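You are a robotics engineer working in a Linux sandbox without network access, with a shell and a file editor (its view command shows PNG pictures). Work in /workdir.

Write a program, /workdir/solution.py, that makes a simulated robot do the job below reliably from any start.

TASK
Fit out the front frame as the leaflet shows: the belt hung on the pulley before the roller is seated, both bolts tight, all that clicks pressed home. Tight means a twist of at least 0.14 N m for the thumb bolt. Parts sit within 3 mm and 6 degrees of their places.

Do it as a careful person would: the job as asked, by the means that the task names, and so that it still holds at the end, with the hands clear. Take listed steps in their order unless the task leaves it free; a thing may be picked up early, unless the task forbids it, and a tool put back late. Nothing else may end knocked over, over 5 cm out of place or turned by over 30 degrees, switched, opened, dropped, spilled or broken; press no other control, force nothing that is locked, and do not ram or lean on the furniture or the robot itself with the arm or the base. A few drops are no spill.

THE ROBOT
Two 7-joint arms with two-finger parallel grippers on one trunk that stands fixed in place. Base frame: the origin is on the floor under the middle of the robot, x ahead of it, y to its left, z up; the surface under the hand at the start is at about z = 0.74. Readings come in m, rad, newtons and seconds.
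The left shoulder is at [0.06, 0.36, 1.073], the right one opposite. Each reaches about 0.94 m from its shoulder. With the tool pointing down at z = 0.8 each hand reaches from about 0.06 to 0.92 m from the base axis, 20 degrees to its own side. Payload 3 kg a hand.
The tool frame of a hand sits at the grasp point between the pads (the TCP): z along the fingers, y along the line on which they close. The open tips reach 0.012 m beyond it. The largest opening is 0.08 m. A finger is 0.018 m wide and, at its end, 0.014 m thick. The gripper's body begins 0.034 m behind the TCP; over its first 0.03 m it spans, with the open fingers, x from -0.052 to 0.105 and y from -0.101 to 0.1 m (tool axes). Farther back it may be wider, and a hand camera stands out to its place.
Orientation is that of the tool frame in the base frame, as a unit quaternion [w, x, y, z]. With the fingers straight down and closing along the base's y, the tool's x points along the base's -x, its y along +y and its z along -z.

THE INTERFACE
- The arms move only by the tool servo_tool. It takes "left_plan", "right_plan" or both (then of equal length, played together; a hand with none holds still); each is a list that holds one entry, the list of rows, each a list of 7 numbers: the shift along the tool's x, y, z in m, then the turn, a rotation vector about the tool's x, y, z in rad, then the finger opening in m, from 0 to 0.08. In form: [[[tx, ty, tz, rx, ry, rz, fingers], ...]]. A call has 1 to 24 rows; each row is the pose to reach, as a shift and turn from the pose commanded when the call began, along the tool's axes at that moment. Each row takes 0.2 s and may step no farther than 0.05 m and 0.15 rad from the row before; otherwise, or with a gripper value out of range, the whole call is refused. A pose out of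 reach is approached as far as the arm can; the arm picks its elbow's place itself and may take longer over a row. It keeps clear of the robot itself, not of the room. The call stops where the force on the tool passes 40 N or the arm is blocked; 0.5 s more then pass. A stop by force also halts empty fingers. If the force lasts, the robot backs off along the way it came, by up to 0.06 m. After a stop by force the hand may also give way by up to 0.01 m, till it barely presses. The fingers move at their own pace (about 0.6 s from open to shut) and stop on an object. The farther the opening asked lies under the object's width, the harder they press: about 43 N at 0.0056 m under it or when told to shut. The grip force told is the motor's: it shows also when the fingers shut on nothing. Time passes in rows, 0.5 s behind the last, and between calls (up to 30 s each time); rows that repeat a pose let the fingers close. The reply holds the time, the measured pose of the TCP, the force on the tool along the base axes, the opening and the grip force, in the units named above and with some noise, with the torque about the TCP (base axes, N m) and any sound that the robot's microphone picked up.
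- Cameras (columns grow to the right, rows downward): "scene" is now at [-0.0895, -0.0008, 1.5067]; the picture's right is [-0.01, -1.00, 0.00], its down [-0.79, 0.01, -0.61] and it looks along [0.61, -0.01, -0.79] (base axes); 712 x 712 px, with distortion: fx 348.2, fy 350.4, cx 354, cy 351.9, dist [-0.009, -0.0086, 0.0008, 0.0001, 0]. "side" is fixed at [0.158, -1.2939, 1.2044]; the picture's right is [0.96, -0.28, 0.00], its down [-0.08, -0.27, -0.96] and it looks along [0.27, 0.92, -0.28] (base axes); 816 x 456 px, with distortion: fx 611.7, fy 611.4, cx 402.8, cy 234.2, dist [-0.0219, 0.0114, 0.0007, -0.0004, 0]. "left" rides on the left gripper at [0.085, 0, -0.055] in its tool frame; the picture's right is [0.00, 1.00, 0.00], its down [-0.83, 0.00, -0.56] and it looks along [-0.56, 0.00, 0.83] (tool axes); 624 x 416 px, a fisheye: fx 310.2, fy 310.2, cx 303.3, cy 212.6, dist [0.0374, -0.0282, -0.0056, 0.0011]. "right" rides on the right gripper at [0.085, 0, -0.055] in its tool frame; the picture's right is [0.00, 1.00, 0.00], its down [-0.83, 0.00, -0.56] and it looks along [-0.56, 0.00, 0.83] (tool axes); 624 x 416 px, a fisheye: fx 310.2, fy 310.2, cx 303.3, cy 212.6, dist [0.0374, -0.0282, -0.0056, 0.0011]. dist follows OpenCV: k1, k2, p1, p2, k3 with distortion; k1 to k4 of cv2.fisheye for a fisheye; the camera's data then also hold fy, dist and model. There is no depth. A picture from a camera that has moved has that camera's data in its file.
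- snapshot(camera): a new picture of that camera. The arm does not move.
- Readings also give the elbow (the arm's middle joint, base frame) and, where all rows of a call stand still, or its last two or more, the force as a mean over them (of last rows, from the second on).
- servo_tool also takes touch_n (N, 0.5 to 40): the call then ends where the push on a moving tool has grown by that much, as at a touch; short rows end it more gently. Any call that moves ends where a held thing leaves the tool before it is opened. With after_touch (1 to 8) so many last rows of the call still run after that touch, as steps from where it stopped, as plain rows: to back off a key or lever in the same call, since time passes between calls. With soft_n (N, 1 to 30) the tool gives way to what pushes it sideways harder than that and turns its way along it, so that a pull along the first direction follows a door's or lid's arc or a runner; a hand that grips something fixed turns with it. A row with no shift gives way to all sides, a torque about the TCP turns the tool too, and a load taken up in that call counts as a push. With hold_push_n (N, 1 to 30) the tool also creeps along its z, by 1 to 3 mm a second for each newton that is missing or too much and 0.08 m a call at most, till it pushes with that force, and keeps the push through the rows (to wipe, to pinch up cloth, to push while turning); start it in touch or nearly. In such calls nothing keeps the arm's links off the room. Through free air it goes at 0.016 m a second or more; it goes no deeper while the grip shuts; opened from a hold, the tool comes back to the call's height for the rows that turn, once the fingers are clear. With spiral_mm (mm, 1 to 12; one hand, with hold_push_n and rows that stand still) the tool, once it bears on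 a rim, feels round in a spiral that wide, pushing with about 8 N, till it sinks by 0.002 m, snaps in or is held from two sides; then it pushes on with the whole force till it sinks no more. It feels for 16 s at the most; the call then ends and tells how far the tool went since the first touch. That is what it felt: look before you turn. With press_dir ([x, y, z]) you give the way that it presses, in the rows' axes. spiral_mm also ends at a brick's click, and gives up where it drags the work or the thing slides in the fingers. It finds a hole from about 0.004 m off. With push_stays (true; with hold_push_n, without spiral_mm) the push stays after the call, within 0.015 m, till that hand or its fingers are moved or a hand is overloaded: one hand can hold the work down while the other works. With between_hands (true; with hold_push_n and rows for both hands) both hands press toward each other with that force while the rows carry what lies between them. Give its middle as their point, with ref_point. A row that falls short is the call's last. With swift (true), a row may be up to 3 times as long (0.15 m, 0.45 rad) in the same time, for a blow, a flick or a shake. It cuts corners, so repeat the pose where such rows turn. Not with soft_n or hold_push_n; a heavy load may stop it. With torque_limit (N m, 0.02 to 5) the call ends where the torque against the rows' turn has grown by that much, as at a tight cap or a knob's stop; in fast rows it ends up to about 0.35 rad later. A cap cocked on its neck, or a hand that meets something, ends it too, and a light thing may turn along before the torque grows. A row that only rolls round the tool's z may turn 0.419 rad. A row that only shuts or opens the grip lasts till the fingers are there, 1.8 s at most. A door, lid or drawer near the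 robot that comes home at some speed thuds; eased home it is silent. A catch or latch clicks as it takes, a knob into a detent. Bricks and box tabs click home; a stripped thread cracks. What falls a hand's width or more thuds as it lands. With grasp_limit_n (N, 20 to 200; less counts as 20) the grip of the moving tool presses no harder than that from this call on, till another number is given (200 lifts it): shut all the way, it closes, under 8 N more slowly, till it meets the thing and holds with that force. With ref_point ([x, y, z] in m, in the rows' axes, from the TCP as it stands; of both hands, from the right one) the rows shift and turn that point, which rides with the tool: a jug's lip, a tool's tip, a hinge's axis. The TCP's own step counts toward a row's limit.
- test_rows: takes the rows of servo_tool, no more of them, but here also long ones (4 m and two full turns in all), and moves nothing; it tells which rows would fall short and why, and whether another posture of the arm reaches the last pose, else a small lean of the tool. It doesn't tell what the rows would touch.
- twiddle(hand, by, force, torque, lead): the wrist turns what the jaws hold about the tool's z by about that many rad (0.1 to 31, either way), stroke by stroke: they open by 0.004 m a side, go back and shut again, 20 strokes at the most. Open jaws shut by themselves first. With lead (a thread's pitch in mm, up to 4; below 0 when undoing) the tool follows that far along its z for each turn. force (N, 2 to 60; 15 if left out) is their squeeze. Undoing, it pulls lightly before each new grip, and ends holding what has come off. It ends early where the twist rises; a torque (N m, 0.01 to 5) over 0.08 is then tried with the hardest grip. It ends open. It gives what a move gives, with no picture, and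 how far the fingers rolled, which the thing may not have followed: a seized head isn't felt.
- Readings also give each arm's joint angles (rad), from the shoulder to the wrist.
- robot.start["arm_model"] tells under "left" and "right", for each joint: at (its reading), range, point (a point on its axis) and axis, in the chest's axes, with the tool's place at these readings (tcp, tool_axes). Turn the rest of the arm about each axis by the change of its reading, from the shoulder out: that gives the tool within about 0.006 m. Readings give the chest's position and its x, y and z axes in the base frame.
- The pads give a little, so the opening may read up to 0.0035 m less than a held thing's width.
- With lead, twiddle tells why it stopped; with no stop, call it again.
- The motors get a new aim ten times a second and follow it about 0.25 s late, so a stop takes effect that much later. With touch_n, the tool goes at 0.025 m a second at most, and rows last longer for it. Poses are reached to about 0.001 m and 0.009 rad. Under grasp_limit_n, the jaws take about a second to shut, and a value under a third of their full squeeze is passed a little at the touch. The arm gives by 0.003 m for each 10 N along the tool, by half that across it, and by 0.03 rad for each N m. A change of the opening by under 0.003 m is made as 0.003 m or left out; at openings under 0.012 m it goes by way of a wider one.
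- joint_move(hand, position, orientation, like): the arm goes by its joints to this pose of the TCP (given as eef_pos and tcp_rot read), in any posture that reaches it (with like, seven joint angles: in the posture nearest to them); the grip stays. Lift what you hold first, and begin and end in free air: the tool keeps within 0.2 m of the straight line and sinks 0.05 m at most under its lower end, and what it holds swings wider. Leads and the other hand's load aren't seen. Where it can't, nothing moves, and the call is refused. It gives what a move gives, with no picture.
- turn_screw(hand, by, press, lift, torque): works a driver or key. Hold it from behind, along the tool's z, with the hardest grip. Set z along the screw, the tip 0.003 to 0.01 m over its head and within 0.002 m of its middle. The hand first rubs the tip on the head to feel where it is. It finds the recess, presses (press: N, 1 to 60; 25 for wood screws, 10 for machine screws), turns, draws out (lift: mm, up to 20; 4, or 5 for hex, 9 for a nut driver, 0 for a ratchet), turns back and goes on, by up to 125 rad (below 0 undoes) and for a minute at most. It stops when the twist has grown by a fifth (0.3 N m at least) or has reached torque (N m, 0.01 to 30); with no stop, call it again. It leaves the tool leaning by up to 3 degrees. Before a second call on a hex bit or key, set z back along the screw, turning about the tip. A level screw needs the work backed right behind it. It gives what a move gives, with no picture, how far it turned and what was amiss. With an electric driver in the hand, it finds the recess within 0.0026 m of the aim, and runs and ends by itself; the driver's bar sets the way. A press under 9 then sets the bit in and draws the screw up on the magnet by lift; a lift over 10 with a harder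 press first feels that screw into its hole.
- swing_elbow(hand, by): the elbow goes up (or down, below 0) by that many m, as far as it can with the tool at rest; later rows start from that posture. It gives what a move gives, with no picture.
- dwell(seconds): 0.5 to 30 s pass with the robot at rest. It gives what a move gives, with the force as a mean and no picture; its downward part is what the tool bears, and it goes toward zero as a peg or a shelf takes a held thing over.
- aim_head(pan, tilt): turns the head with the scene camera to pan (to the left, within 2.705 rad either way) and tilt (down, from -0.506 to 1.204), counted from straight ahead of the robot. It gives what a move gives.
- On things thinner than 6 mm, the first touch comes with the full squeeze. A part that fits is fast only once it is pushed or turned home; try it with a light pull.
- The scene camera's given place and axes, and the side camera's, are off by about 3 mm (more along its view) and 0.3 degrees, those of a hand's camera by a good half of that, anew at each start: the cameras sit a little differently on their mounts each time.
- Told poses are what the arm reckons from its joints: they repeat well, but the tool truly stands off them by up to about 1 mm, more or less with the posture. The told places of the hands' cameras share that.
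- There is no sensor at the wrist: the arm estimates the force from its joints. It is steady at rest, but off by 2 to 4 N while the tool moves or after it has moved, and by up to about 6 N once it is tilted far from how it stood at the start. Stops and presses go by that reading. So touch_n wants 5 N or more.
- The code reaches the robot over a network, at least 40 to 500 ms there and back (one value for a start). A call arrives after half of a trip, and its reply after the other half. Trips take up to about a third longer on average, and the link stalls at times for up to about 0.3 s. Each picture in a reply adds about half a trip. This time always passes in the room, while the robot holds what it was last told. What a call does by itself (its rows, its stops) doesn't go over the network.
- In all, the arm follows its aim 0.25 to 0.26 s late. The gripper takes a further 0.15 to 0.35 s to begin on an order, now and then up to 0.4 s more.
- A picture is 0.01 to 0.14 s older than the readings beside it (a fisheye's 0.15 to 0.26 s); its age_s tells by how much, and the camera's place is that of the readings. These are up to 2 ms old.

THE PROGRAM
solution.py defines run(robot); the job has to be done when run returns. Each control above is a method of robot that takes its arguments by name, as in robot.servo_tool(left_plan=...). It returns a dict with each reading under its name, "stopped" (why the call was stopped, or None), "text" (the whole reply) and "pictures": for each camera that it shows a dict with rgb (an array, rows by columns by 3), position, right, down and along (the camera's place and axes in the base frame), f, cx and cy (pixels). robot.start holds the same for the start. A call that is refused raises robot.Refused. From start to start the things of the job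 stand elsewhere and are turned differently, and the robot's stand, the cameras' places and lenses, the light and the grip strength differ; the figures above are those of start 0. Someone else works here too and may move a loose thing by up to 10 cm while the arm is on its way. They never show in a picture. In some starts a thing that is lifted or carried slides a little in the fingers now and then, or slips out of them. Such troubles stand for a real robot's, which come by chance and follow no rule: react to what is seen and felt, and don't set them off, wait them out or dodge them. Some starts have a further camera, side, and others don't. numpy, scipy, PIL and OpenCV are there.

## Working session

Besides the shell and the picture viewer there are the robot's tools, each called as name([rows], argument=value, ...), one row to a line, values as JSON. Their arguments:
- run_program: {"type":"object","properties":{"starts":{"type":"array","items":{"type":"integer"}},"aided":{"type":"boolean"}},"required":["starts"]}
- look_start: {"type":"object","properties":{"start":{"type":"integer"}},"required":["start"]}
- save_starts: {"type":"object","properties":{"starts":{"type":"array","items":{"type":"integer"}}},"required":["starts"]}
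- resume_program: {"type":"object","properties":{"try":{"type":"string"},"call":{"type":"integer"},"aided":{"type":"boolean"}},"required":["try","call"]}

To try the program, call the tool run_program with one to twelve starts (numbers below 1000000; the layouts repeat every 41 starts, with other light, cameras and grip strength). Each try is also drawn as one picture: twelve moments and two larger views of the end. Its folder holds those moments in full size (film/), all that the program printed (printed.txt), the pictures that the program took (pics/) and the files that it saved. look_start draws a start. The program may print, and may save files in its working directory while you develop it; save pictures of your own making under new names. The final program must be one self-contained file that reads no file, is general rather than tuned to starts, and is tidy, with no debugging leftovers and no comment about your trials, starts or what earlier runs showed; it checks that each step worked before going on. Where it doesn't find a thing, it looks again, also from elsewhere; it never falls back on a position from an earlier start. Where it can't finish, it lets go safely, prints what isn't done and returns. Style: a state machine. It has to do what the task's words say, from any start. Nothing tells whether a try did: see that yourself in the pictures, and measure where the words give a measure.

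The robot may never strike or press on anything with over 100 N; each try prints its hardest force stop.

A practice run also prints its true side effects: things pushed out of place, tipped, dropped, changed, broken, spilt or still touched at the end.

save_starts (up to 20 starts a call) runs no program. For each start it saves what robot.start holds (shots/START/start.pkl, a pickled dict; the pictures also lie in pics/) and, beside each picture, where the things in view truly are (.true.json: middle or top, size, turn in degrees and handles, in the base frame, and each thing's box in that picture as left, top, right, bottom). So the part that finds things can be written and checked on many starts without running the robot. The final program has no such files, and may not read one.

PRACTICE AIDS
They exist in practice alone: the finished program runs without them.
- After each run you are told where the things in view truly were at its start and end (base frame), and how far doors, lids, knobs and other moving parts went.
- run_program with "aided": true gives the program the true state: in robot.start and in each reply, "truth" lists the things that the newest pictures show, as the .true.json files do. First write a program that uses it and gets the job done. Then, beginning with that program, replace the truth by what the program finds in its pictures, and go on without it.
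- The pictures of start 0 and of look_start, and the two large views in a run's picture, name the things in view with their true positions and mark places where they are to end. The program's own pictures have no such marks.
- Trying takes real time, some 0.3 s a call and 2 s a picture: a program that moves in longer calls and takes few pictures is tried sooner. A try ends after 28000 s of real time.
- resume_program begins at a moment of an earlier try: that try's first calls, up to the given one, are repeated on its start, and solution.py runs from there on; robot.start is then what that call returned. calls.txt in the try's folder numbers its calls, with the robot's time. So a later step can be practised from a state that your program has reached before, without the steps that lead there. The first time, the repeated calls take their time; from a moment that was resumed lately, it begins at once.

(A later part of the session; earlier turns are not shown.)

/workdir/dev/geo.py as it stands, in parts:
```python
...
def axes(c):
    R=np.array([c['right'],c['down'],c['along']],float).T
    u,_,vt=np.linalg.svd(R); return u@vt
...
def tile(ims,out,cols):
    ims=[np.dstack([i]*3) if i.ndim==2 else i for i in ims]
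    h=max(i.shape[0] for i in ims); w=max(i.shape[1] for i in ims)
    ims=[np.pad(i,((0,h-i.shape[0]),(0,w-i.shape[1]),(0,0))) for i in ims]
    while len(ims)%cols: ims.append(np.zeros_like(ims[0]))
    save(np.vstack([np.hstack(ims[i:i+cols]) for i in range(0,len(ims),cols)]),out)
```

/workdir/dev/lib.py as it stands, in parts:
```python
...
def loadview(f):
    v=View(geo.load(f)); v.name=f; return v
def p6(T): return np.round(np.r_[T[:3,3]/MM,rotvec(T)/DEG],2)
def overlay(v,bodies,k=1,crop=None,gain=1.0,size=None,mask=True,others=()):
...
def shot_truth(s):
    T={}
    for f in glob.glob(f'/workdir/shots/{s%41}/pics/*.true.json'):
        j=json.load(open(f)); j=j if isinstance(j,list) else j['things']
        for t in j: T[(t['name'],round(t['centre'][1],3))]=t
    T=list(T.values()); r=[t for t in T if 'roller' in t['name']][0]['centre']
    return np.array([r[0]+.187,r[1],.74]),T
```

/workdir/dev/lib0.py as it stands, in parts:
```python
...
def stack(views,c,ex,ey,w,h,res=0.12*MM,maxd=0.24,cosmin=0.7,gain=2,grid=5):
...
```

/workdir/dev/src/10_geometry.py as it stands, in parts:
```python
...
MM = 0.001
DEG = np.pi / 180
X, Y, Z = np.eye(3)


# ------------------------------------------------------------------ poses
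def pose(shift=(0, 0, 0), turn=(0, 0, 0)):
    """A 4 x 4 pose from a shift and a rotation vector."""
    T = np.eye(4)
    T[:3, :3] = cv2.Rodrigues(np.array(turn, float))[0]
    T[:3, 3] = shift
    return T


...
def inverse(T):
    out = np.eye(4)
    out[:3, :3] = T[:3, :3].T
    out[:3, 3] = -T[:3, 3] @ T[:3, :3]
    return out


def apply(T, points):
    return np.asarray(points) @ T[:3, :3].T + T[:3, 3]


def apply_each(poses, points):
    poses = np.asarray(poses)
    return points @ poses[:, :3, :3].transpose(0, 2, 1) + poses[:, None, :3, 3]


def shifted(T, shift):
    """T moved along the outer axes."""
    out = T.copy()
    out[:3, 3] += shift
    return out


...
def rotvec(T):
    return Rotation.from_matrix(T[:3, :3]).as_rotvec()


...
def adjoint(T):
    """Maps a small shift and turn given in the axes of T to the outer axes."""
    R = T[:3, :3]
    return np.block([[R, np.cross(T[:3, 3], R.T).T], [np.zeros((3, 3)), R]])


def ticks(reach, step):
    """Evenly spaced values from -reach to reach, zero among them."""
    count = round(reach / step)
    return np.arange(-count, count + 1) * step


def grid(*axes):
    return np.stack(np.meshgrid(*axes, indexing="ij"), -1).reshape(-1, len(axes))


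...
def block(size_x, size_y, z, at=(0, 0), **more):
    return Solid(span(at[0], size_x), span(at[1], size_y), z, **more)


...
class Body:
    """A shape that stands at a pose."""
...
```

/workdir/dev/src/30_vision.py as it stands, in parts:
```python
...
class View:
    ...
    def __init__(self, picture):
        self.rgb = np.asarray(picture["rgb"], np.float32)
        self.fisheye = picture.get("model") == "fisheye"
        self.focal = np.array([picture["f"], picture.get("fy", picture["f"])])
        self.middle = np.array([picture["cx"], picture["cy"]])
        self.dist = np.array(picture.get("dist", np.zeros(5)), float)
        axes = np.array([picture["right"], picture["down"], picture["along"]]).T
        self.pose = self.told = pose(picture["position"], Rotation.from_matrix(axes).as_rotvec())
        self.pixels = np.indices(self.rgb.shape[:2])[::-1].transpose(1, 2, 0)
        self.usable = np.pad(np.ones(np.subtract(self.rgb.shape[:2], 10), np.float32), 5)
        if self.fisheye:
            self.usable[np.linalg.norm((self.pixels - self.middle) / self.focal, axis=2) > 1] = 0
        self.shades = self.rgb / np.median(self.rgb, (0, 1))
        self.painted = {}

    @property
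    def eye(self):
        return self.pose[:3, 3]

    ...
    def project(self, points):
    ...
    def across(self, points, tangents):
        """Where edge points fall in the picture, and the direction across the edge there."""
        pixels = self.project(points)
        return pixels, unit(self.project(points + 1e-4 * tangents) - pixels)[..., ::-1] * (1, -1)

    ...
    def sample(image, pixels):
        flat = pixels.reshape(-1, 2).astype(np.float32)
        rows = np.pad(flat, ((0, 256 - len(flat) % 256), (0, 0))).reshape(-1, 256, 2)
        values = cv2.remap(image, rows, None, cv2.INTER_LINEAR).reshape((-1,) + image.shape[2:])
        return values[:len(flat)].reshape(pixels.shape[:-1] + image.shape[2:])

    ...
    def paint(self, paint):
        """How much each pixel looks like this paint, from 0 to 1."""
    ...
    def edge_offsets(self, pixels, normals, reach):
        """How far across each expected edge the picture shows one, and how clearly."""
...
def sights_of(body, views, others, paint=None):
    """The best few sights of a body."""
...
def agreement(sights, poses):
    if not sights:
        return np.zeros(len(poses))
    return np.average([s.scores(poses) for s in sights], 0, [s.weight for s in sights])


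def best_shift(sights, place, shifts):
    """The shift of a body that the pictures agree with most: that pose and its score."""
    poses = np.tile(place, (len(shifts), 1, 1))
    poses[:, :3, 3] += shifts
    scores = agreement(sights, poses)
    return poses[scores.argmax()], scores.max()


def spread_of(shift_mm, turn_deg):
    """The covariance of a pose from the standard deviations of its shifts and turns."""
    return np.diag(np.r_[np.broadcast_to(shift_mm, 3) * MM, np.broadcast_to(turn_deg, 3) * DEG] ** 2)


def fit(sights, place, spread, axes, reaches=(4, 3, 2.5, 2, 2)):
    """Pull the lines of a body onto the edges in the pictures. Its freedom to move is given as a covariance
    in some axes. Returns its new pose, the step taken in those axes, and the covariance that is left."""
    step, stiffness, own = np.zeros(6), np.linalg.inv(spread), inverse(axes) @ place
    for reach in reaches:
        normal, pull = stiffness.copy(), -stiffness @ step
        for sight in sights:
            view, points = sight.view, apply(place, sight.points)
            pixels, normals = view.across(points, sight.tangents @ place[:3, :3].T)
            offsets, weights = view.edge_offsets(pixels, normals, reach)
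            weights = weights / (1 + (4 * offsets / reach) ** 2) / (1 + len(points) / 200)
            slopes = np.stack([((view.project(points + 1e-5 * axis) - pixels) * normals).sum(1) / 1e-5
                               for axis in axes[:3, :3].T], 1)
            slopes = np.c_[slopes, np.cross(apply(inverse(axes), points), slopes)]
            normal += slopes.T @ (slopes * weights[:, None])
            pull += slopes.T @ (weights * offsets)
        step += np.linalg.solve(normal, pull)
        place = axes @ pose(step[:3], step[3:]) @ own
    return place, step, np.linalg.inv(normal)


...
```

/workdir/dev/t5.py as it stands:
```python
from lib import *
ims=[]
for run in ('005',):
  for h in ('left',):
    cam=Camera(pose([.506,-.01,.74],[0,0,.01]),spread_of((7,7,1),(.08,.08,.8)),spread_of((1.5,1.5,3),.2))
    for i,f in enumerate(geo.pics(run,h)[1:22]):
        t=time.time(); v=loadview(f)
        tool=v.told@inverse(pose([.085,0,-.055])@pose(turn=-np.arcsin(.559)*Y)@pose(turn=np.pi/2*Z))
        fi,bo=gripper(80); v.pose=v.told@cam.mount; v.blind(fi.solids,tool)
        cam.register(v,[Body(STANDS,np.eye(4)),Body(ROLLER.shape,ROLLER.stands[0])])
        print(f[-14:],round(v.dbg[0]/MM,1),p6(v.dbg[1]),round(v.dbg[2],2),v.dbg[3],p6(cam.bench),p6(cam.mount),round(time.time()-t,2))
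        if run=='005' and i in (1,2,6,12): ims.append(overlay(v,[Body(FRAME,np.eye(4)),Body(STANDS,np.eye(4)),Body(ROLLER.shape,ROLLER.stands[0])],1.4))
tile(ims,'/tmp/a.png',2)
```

View /tmp/a.png

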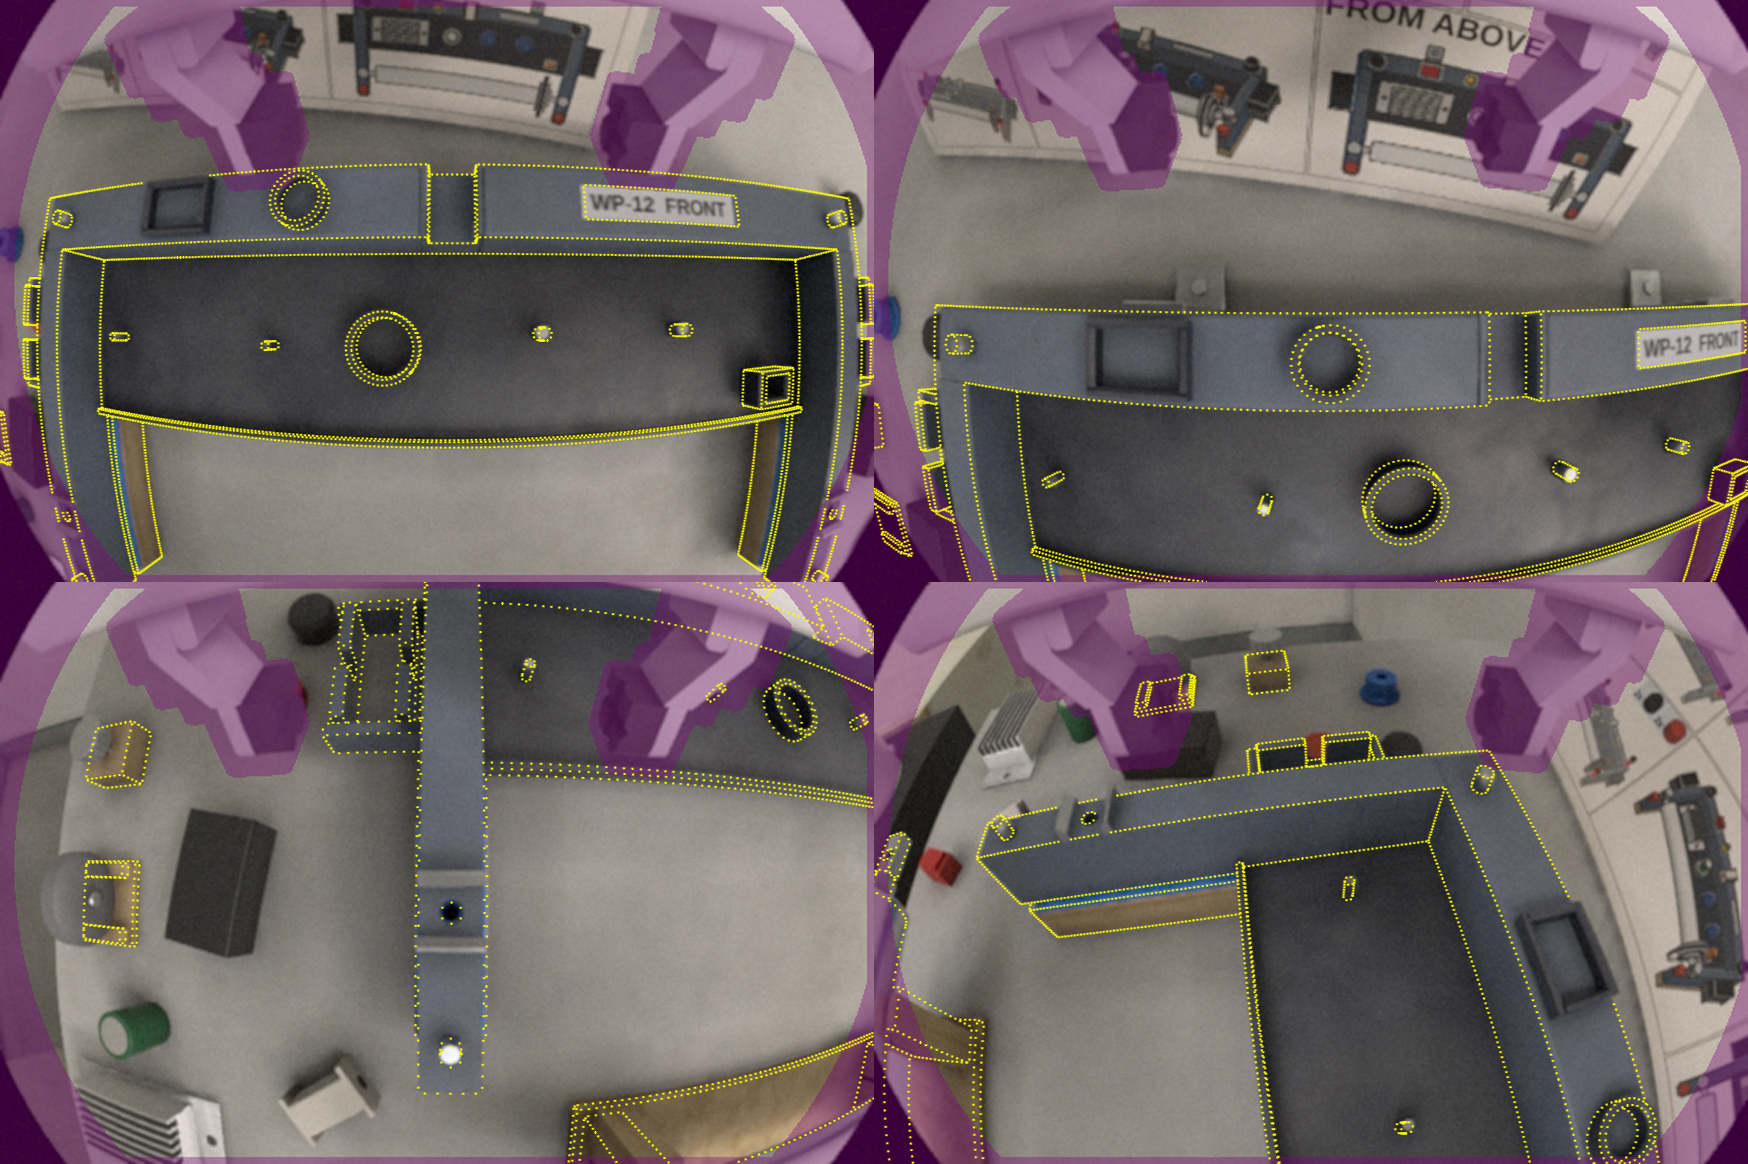

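```bash
cd /workdir/dev; python3 - <<'EOF'
s=open('src/30_vision.py').read()
a=s.index('def fit(sights')
s=s[:a]+'''def fit(sights, place, expected, spread, axes, reaches=(4, 3, 2.5, 2, 2)):
    """Pull the lines of a body, beginning at a place, onto the edges in the pictures. How far it may be from
    its expected pose is given as a covariance in some axes. Returns its pose and the covariance that is left."""
    stiffness, own = np.linalg.inv(spread), inverse(axes) @ expected
    first = inverse(axes) @ place @ inverse(own)
    step = np.r_[first[:3, 3], rotvec(first)]
    for reach in reaches:
        normal, pull = stiffness.copy(), -stiffness @ step
        for sight in sights:
            view, points = sight.view, apply(place, sight.points)
            pixels, normals = view.across(points, sight.tangents @ place[:3, :3].T)
            offsets, weights = view.edge_offsets(pixels, normals, reach)
            weights = weights / (1 + (4 * offsets / reach) ** 2) / (1 + len(points) / 200)
            slopes = np.stack([((view.project(points + 1e-5 * axis) - pixels) * normals).sum(1) / 1e-5
                               for axis in axes[:3, :3].T], 1)
            slopes = np.c_[slopes, np.cross(apply(inverse(axes), points), slopes)]
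            normal += slopes.T @ (slopes * weights[:, None])
            pull += slopes.T @ (weights * offsets)
        step += np.linalg.solve(normal, pull)
        place = axes @ pose(step[:3], step[3:]) @ own
    return place, np.linalg.inv(normal)


class Camera:
    """Learns from the frame's edges in each picture where the bench stands and how the camera sits."""

    PLAY = spread_of(0.4, 0.08)     # what is left unexplained from one posture to the next

    def __init__(self, bench, bench_spread, mount_spread):
        self.bench, self.mount = bench, np.eye(4)
        self.spread = np.block([[bench_spread, np.zeros((6, 6))], [np.zeros((6, 6)), mount_spread]])

    def register(self, view, others):
        """Give the view its pose in the bench axes. Returns the pose of the robot's base in them."""
        view.pose = inverse(self.bench) @ view.told @ self.mount
        lever = adjoint(view.pose)
        effect = np.hstack([np.eye(6), -lever])
        before = effect @ self.spread @ effect.T + lever @ self.PLAY @ lever.T
        sights = sights_of(Body(FRAME, ORIGIN), [view], others)
        doubt = np.sqrt(before[0, 0] + before[1, 1])
        steps, results = ticks(2.5 * doubt, 0.25 * MM + doubt / 7), []
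        for height in ticks(1.2 * np.sqrt(before[2, 2]), 2.5 * MM):
            place = pose(height * Z)
            for _ in range(2):
                place, _ = best_shift(sights, place, grid(steps, steps, 0))
                place, after = fit(sights, place, ORIGIN, before, ORIGIN, (6, 4, 3, 2.5, 2, 2))
            results.append((agreement(sights, [place])[0], place, after))
        view.frame_score, place, after = max(results, key=lambda result: result[0])
        gain = self.spread @ effect.T @ np.linalg.inv(before)
        change = gain @ np.r_[place[:3, 3], rotvec(place)]
        self.spread -= gain @ (before - after) @ gain.T
        self.bench, self.mount = self.bench @ pose(change[:3], change[3:6]), self.mount @ pose(change[6:9], change[9:])
        view.pose = inverse(place) @ view.pose
        view.dbg = (doubt, place, view.frame_score, sum(len(s.points) for s in sights))  #DBG
        return view.pose @ inverse(view.told @ self.mount)
'''
s=s.replace('''            self.usable[np.linalg.norm((self.pixels - self.middle) / self.focal, axis=2) > 1] = 0
''','''            u, v = np.moveaxis((np.dstack(np.indices(self.usable.shape)[::-1]) - self.middle) / self.focal, 2, 0)
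            self.usable[(np.hypot(u, v) > 1) | (v > 0.56 - 0.2 * u * u)] = 0     # the lens's rim and the hand's body
''').replace('''        self.pixels = np.indices(self.rgb.shape[:2])[::-1].transpose(1, 2, 0)
''','').replace("        self.painted = {}\n","        self.painted, self.frame_score = {}, 0\n")
open('src/30_vision.py','w').write(s)
s=open('src/10_geometry.py').read()
s=s.replace("X, Y, Z = np.eye(3)\n","X, Y, Z = np.eye(3)\nORIGIN = np.eye(4)\n")
open('src/10_geometry.py','w').write(s)
EOF
cat > src/35_find.py <<'EOF'


# ------------------------------------------------------------------ finding things

def find_frame(view):
    """The pose of the bench axes in the base axes, roughly: a dark U with a light table in and around it."""
    dark = np.concatenate([grid(ticks(30, 15) + 35, ticks(180, 30), 35), grid(100, ticks(210, 30), 70),
                           grid(ticks(100, 20), (-210, 210), 65)]) * MM
    light = np.concatenate([grid((-70, -40, -10), ticks(170, 34), 0), grid(ticks(120, 30) + 40, (-275, 275), 0),
                            grid(150, ticks(200, 40), 60)]) * MM
    navy = cv2.GaussianBlur(view.paint(NAVY), (0, 0), 2)
    poses = [pose((x, y, TABLE_HEIGHT), yaw * Z)
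             for x, y, yaw in grid(0.62 + ticks(0.27, 0.015), ticks(0.3, 0.015), ticks(20, 5) * DEG)]
    contrast = [view.sample(navy, view.project(apply_each(poses, points))).mean(1) for points in (dark, light)]
    place = poses[np.argmax(contrast[0] - contrast[1])]
    sights, steps = sights_of(Body(FRAME, place), [view], []), ticks(36 * MM, 3 * MM)
    return max((best_shift(sights, place @ pose(turn=yaw * Z), grid(steps, steps, 0)) for yaw in ticks(7, 1) * DEG),
               key=lambda result: result[1])[0]


def find_leaflet(view, others):
    """The pose of the leaflet and its score: a sheet that leans back, with print inside a blank margin."""
    def leaning(x, y, yaw):
        return pose((x, y, 0), yaw * Z) @ LEAFLET_LEAN

    grey = view.rgb.mean(2)
    ink = np.minimum(cv2.morphologyEx(grey, cv2.MORPH_BLACKHAT, np.ones((7, 7))) / 30, 1)
    ink = cv2.GaussianBlur(ink, (0, 0), 2.5)
    inside = grid(0, ticks(190, 38), 170 + ticks(100, 25)) * MM
    outside = np.concatenate([grid(0, (-235, 235), 170 + ticks(100, 20)), grid(0, ticks(200, 25), 320)]) * MM
    places = grid(0.2 + ticks(0.1, 0.0125), ticks(0.25, 0.0125), ticks(25, 5) * DEG)
    poses = [leaning(*p) for p in places]
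    contrast = [view.sample(ink, view.project(apply_each(poses, points))).mean(1) for points in (inside, outside)]
    x, y, yaw = places[np.argmax(contrast[0] - contrast[1])]
    sights, steps = sights_of(Body(LEAFLET, leaning(x, y, yaw)), [view], others), ticks(42 * MM, 3 * MM)
    return max((best_shift(sights, leaning(x, y, yaw + more), grid(steps, steps, 0)) for more in ticks(12, 1.5) * DEG),
               key=lambda result: result[1])
EOF
cat > t6.py <<'EOF'
from lib import *
ims=[]
FIX=[Body(FRAME,ORIGIN),Body(STANDS,ORIGIN),Body(ROLLER.shape,ROLLER.stands[0])]
for s in range(40):
    t=time.time(); v=loadview(f'/workdir/shots/{s}/pics/000_scene.png'); o,T=shot_truth(s)
    B=find_frame(v); cam=Camera(B,spread_of((3,3,.5),(.05,.05,.7)),spread_of(2,.2)); cam.register(v,FIX[1:])
    Lf,sc=find_leaflet(v,FIX)
    print(s,p6(shifted(B,-o))[[0,1,5]],p6(shifted(cam.bench,-o))[[0,1,5]],round(v.frame_score,2),p6(Lf)[[0,1,5]],round(sc,2),round(time.time()-t,1))
    ims.append(overlay(v,[Body(LEAFLET,Lf)],1,(.18,0,.1),size=(230,200)))
tile(ims,'/tmp/a.png',8)
EOF
OMP_NUM_THREADS=1 python3 t6.py;  OMP_NUM_THREADS=1 python3 - <<'EOF'
exec(open('/workdir/dev/t5.py').read().replace('/tmp/a.png','/tmp/b.png'))
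EOF
```

```text
0 [0. 3. 0.] [ 0.3   2.86 -0.37] 0.97 [183.5  -42.5   -2.93] 0.79 1.0
1 [3. 3. 0.] [3.2  3.36 0.07] 0.99 [154.5  124.   -10.75] 1.12 0.8
2 [-3.  0.  0.] [-2.38  0.25  0.14] 1.02 [ 189.5  -152.      6.84] 1.35 0.8
3 [ 3. -3.  1.] [ 2.17 -2.63  0.56] 0.93 [203.   32.  -12.7] 0.84 0.8
4 [-3. -3.  0.] [-0.64 -2.53 -0.33] 0.96 [218.   -73.5   -7.82] 1.21 0.9
5 [-3.  6.  0.] [-1.29  5.97 -0.04] 0.93 [211.5   -5.    -2.93] 1.08 0.9
6 [-3.  3.  0.] [-2.44  2.93  0.27] 0.98 [212.5   77.5  -14.17] 0.72 0.8
7 [-3.  3.  1.] [-2.26  3.02  0.44] 0.94 [190.5   7.5  -4.4] 1.24 0.9
8 [-6.  0.  1.] [-6.73  0.6   0.51] 1.07 [186.5   26.     5.37] 1.42 0.8
9 [0. 3. 0.] [0.59 2.5  0.15] 1.07 [196.5   66.5    5.86] 1.65 0.9
10 [-3.  0.  1.] [-2.    0.79  0.62] 0.99 [184.    45.    -2.93] 1.5 0.9
11 [ 0. -3.  0.] [ 0.32 -2.49 -0.14] 0.96 [177.5  101.     0.49] 1.57 0.8
12 [3. 3. 0.] [3.88 3.31 0.12] 0.99 [181.    50.5    2.93] 1.53 0.9
13 [2. 3. 0.] [ 0.88  2.58 -0.07] 0.95 [204.    53.5   -4.89] 1.31 1.0
14 [-3.  0.  0.] [-1.66 -0.11  0.14] 0.9 [211.5   63.5    1.95] 1.28 0.9
15 [6. 3. 0.] [ 5.85  2.44 -0.04] 1.1 [199.    15.5    3.91] 1.53 0.9
16 [0. 3. 0.] [2.35 2.65 0.07] 0.96 [202.   -80.     1.95] 1.48 0.9
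17 [-9.  3.  0.] [-5.83  3.37 -0.07] 0.97 [190.   -46.   -10.75] 1.56 0.9
18 [1. 9. 0.] [0.78 8.7  0.02] 0.94 [203.  -58.   -4.4] 1.66 1.0
19 [0. 0. 0.] [-0.87  0.08 -0.04] 0.99 [177.5  -61.5   -7.82] 0.52 0.9
20 [-3.  3.  0.] [-1.44  3.07 -0.02] 0.91 [196.    78.    -5.86] 1.48 0.9
21 [-9.  3.  0.] [-6.6   2.68  0.05] 0.89 [208.    32.     7.33] 1.33 0.9
22 [6. 3. 0.] [4.25 3.15 0.05] 1.06 [179.5  -15.5   -0.98] 1.27 1.0
23 [3. 0. 0.] [5.15 0.09 0.11] 0.97 [179.5  -12.5   -1.95] 1.05 0.9
24 [ 0. -6.  0.] [ 2.8  -6.42 -0.19] 1.08 [189.5  73.  -12.7] 0.75 0.9
25 [3. 0. 0.] [3.2  0.45 0.23] 0.95 [ 166.   -102.     -7.82] 0.92 1.0
26 [-6. -3.  0.] [-6.94 -2.72  0.05] 1.01 [192.    34.5    9.77] 0.98 0.9
27 [-9. -2.  0.] [-6.93 -1.91  0.08] 1.0 [196.5   72.5    3.91] 1.41 1.1
28 [-9.  6.  1.] [-6.14  6.53  0.54] 0.88 [174.    53.     6.84] 1.51 0.9
29 [-3. -9.  1.] [-0.02 -8.15  0.45] 0.94 [228.    -5.5    2.44] 1.44 1.0
30 [-12.   3.   0.] [-8.42  2.64 -0.22] 0.88 [190.5  110.     5.86] 1.33 1.0
31 [-3.  6.  0.] [-1.35  6.01 -0.04] 0.95 [167.    74.5    7.82] 0.37 1.0
32 [-11.   6.   0.] [-8.47  6.5  -0.11] 0.99 [198.5   15.     0.98] 1.48 1.2
33 [-5.  0. -1.] [-2.91 -0.29 -0.44] 1.05 [209.5  -33.5   -2.44] 1.5 1.2
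34 [-1.  0.  1.] [-0.5   0.64  0.39] 0.94 [220.5  -13.    -1.95] 0.71 1.1
35 [3. 0. 1.] [4.57 0.87 0.27] 0.96 [196.   134.    -9.28] 1.43 1.1
36 [-3.  3.  0.] [-2.48  3.54  0.05] 0.99 [195.5    0.    -7.82] 1.03 1.0
37 [ 0. -6.  0.] [ 1.21 -6.15 -0.19] 0.99 [204.5   54.     3.91] 1.05 0.9
38 [0. 0. 0.] [ 0.56  0.33 -0.08] 1.04 [229.5   82.     3.91] 1.2 0.9
39 [6. 0. 0.] [ 5.81  0.21 -0.2 ] 1.0 [196.   -61.5    6.84] 1.59 0.9
s/084_left.png 10.3 [-5.3  -7.03 -4.23  0.01  0.03 -0.77] 1.33 1645 [500.78 -16.76 739.56   0.    -0.    -0.13] [ 0.31  0.43 -3.68 -0.02  0.   -0.05] 0.74
s/088_left.png 1.3 [ 0.82  0.07 -0.07 -0.    0.04 -0.01] 1.39 1366 [501.53 -16.72 739.48   0.    -0.    -0.08] [ 0.32  0.34 -3.66 -0.09  0.02 -0.11] 0.11
s/091_left.png 1.0 [ 0.15  0.42  0.26 -0.01  0.1  -0.03] 1.26 692 [501.93 -16.47 739.49   0.01   0.    -0.07] [ 0.31  0.34 -3.67 -0.16  0.04 -0.12] 0.08
s/095_left.png 0.9 [-0.85  0.06  0.4  -0.    0.   -0.05] 1.42 818 [501.08 -16.4  738.99   0.02   0.01  -0.07] [ 0.29 -0.37 -3.16 -0.14  0.06 -0.14] 0.08
s/098_left.png 0.9 [ 0.11  0.05 -0.28  0.02 -0.01  0.02] 1.4 852 [500.96 -16.42 738.97   0.01   0.01  -0.07] [ 0.3  -0.48 -3.21 -0.13  0.05 -0.13] 0.08
s/102_left.png 0.9 [ 0.16 -0.19 -0.08  0.   -0.01  0.03] 1.44 692 [500.93 -16.47 738.96   0.01   0.01  -0.08] [ 0.3  -0.5  -3.21 -0.13  0.04 -0.12] 0.08
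s/106_left.png 0.9 [-0.19 -0.08  0.03  0.    0.01 -0.04] 1.29 572 [500.94 -16.49 738.97   0.01   0.02  -0.07] [ 0.3  -0.49 -3.21 -0.13  0.04 -0.13] 0.07
s/109_left.png 0.9 [-0.26 -0.24  0.   -0.03  0.02 -0.03] 1.13 996 [500.97 -16.48 738.86   0.01   0.02  -0.08] [ 0.3  -0.48 -3.11 -0.14  0.05 -0.13] 0.09
s/113_left.png 2.3 [-1.83 -0.15  0.46  0.01  0.06 -0.07] 1.14 1306 [500.31 -15.73 738.94   0.03   0.03  -0.08] [ 0.97 -1.08 -3.37 -0.14  0.08 -0.12] 0.12
s/116_left.png 1.1 [-0.42 -0.23  0.21 -0.01  0.04 -0.05] 1.26 990 [500.17 -15.74 738.96   0.03   0.04  -0.1 ] [ 0.91 -1.14 -3.42 -0.14  0.09 -0.11] 0.09
s/120_left.png 1.2 [-0.61  0.2  -0.23  0.02  0.03 -0.03] 1.29 1495 [500.17 -15.64 739.     0.04   0.03  -0.1 ] [ 1.   -1.14 -3.49 -0.14  0.1  -0.11] 0.11
s/124_left.png 1.1 [-0.43 -0.26 -0.18 -0.02  0.02 -0.02] 1.28 787 [500.13 -15.75 738.87   0.03   0.03  -0.1 ] [ 0.89 -1.2  -3.38 -0.15  0.1  -0.11] 0.08
s/127_left.png 0.9 [-0.74  0.03  0.17  0.01  0.03 -0.04] 1.26 595 [499.97 -15.85 738.7    0.03   0.03  -0.1 ] [ 0.74 -1.36 -3.23 -0.15  0.11 -0.11] 0.08
s/131_left.png 1.1 [-0.31  0.02 -0.2   0.01  0.03 -0.01] 1.2 1220 [499.99 -15.86 738.71   0.03   0.03  -0.09] [ 0.74 -1.36 -3.24 -0.15  0.11 -0.12] 0.1
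s/134_left.png 0.9 [-0.18  0.33 -0.29  0.03  0.03  0.03] 1.27 93 [499.96 -15.84 738.74   0.03   0.03  -0.1 ] [ 0.75 -1.34 -3.28 -0.15  0.1  -0.11] 0.04
s/138_left.png 1.0 [ 0.14  0.22  0.11 -0.04  0.02  0.02] 1.16 1313 [499.93 -15.84 738.7    0.03   0.03  -0.11] [ 0.77 -1.33 -3.23 -0.15  0.09 -0.1 ] 0.11
s/141_left.png 1.0 [-0.15 -0.   -0.14  0.    0.01 -0.  ] 1.38 133 [499.94 -15.83 738.71   0.02   0.03  -0.11] [ 0.78 -1.34 -3.24 -0.15  0.09 -0.1 ] 0.05
s/144_left.png 0.9 [-0.45 -0.38  0.27 -0.03  0.01 -0.02] 1.46 82 [500.01 -15.85 738.76   0.03   0.04  -0.09] [ 0.76 -1.26 -3.26 -0.14  0.1  -0.12] 0.04
s/148_left.png 0.9 [ 0.16 -0.02  0.34 -0.01 -0.04 -0.  ] 1.28 335 [500.02 -15.83 738.75   0.04   0.03  -0.09] [ 0.74 -1.23 -3.25 -0.13  0.11 -0.12] 0.06
s/151_left.png 0.9 [ 0. -0.  0.  0.  0.  0.] 0.0 0 [500.02 -15.83 738.75   0.04   0.03  -0.09] [ 0.74 -1.23 -3.25 -0.13  0.11 -0.12] 0.02
s/155_left.png 0.9 [ 0.16  0.04  0.04 -0.   -0.02 -0.01] 1.33 268 [500.01 -15.82 738.79   0.04   0.03  -0.1 ] [ 0.75 -1.22 -3.29 -0.13  0.11 -0.11] 0.05
```

View /tmp/a.png

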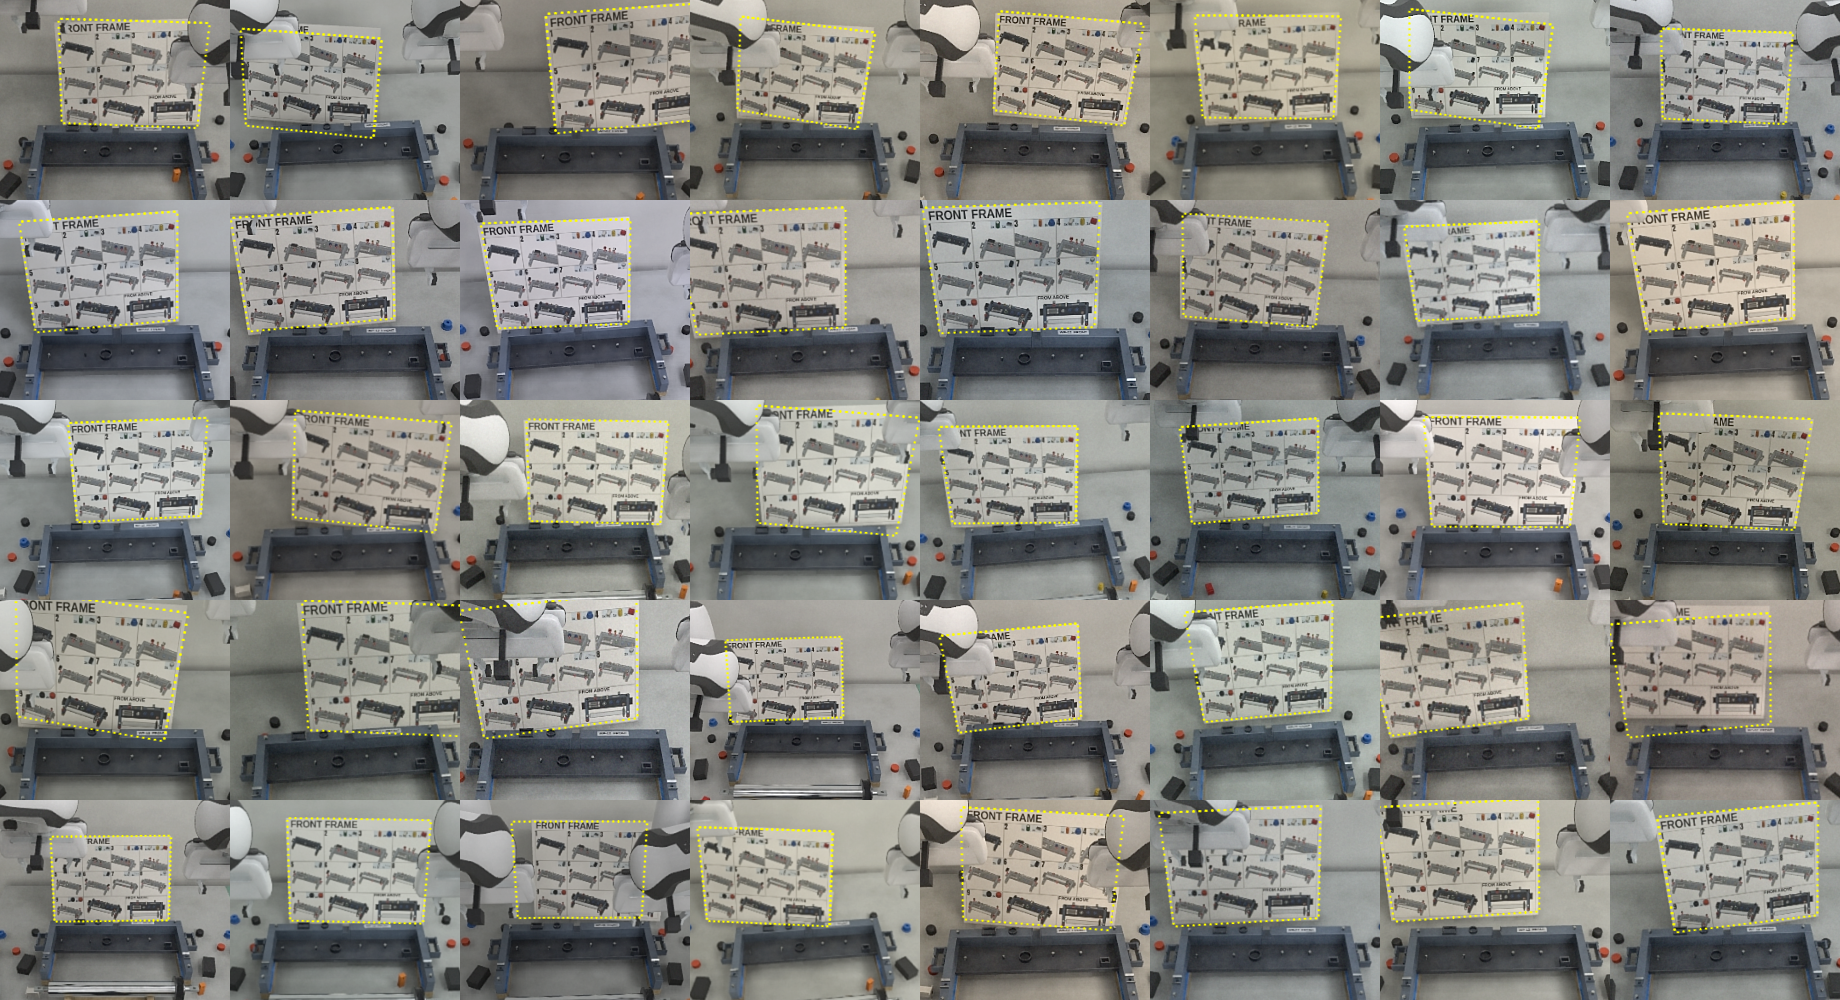

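```bash
cd /workdir; ls; ls dev dev/src runs
```

```text
dev
pics
runs
shots
solution.py
start0
dev:
base0.py
exp1.py
exp2.py
exp3.py
exp_head.py
ff.pkl
ff2.pkl
ff2.py
ff3.pkl
ff3.py
fitframe.py
fp.py
geo.py
lib.py
lib0.py
old_geometry.py
old_hand.py
src
t1.py
t2.py
t3.py
t4.py
t5.py
t6.py

dev/src:
10_geometry.py
20_models.py
30_vision.py
35_find.py

runs:
003_start0
004_start1
005_start42
006_start1
007_start1
008_start1
009_start1
```

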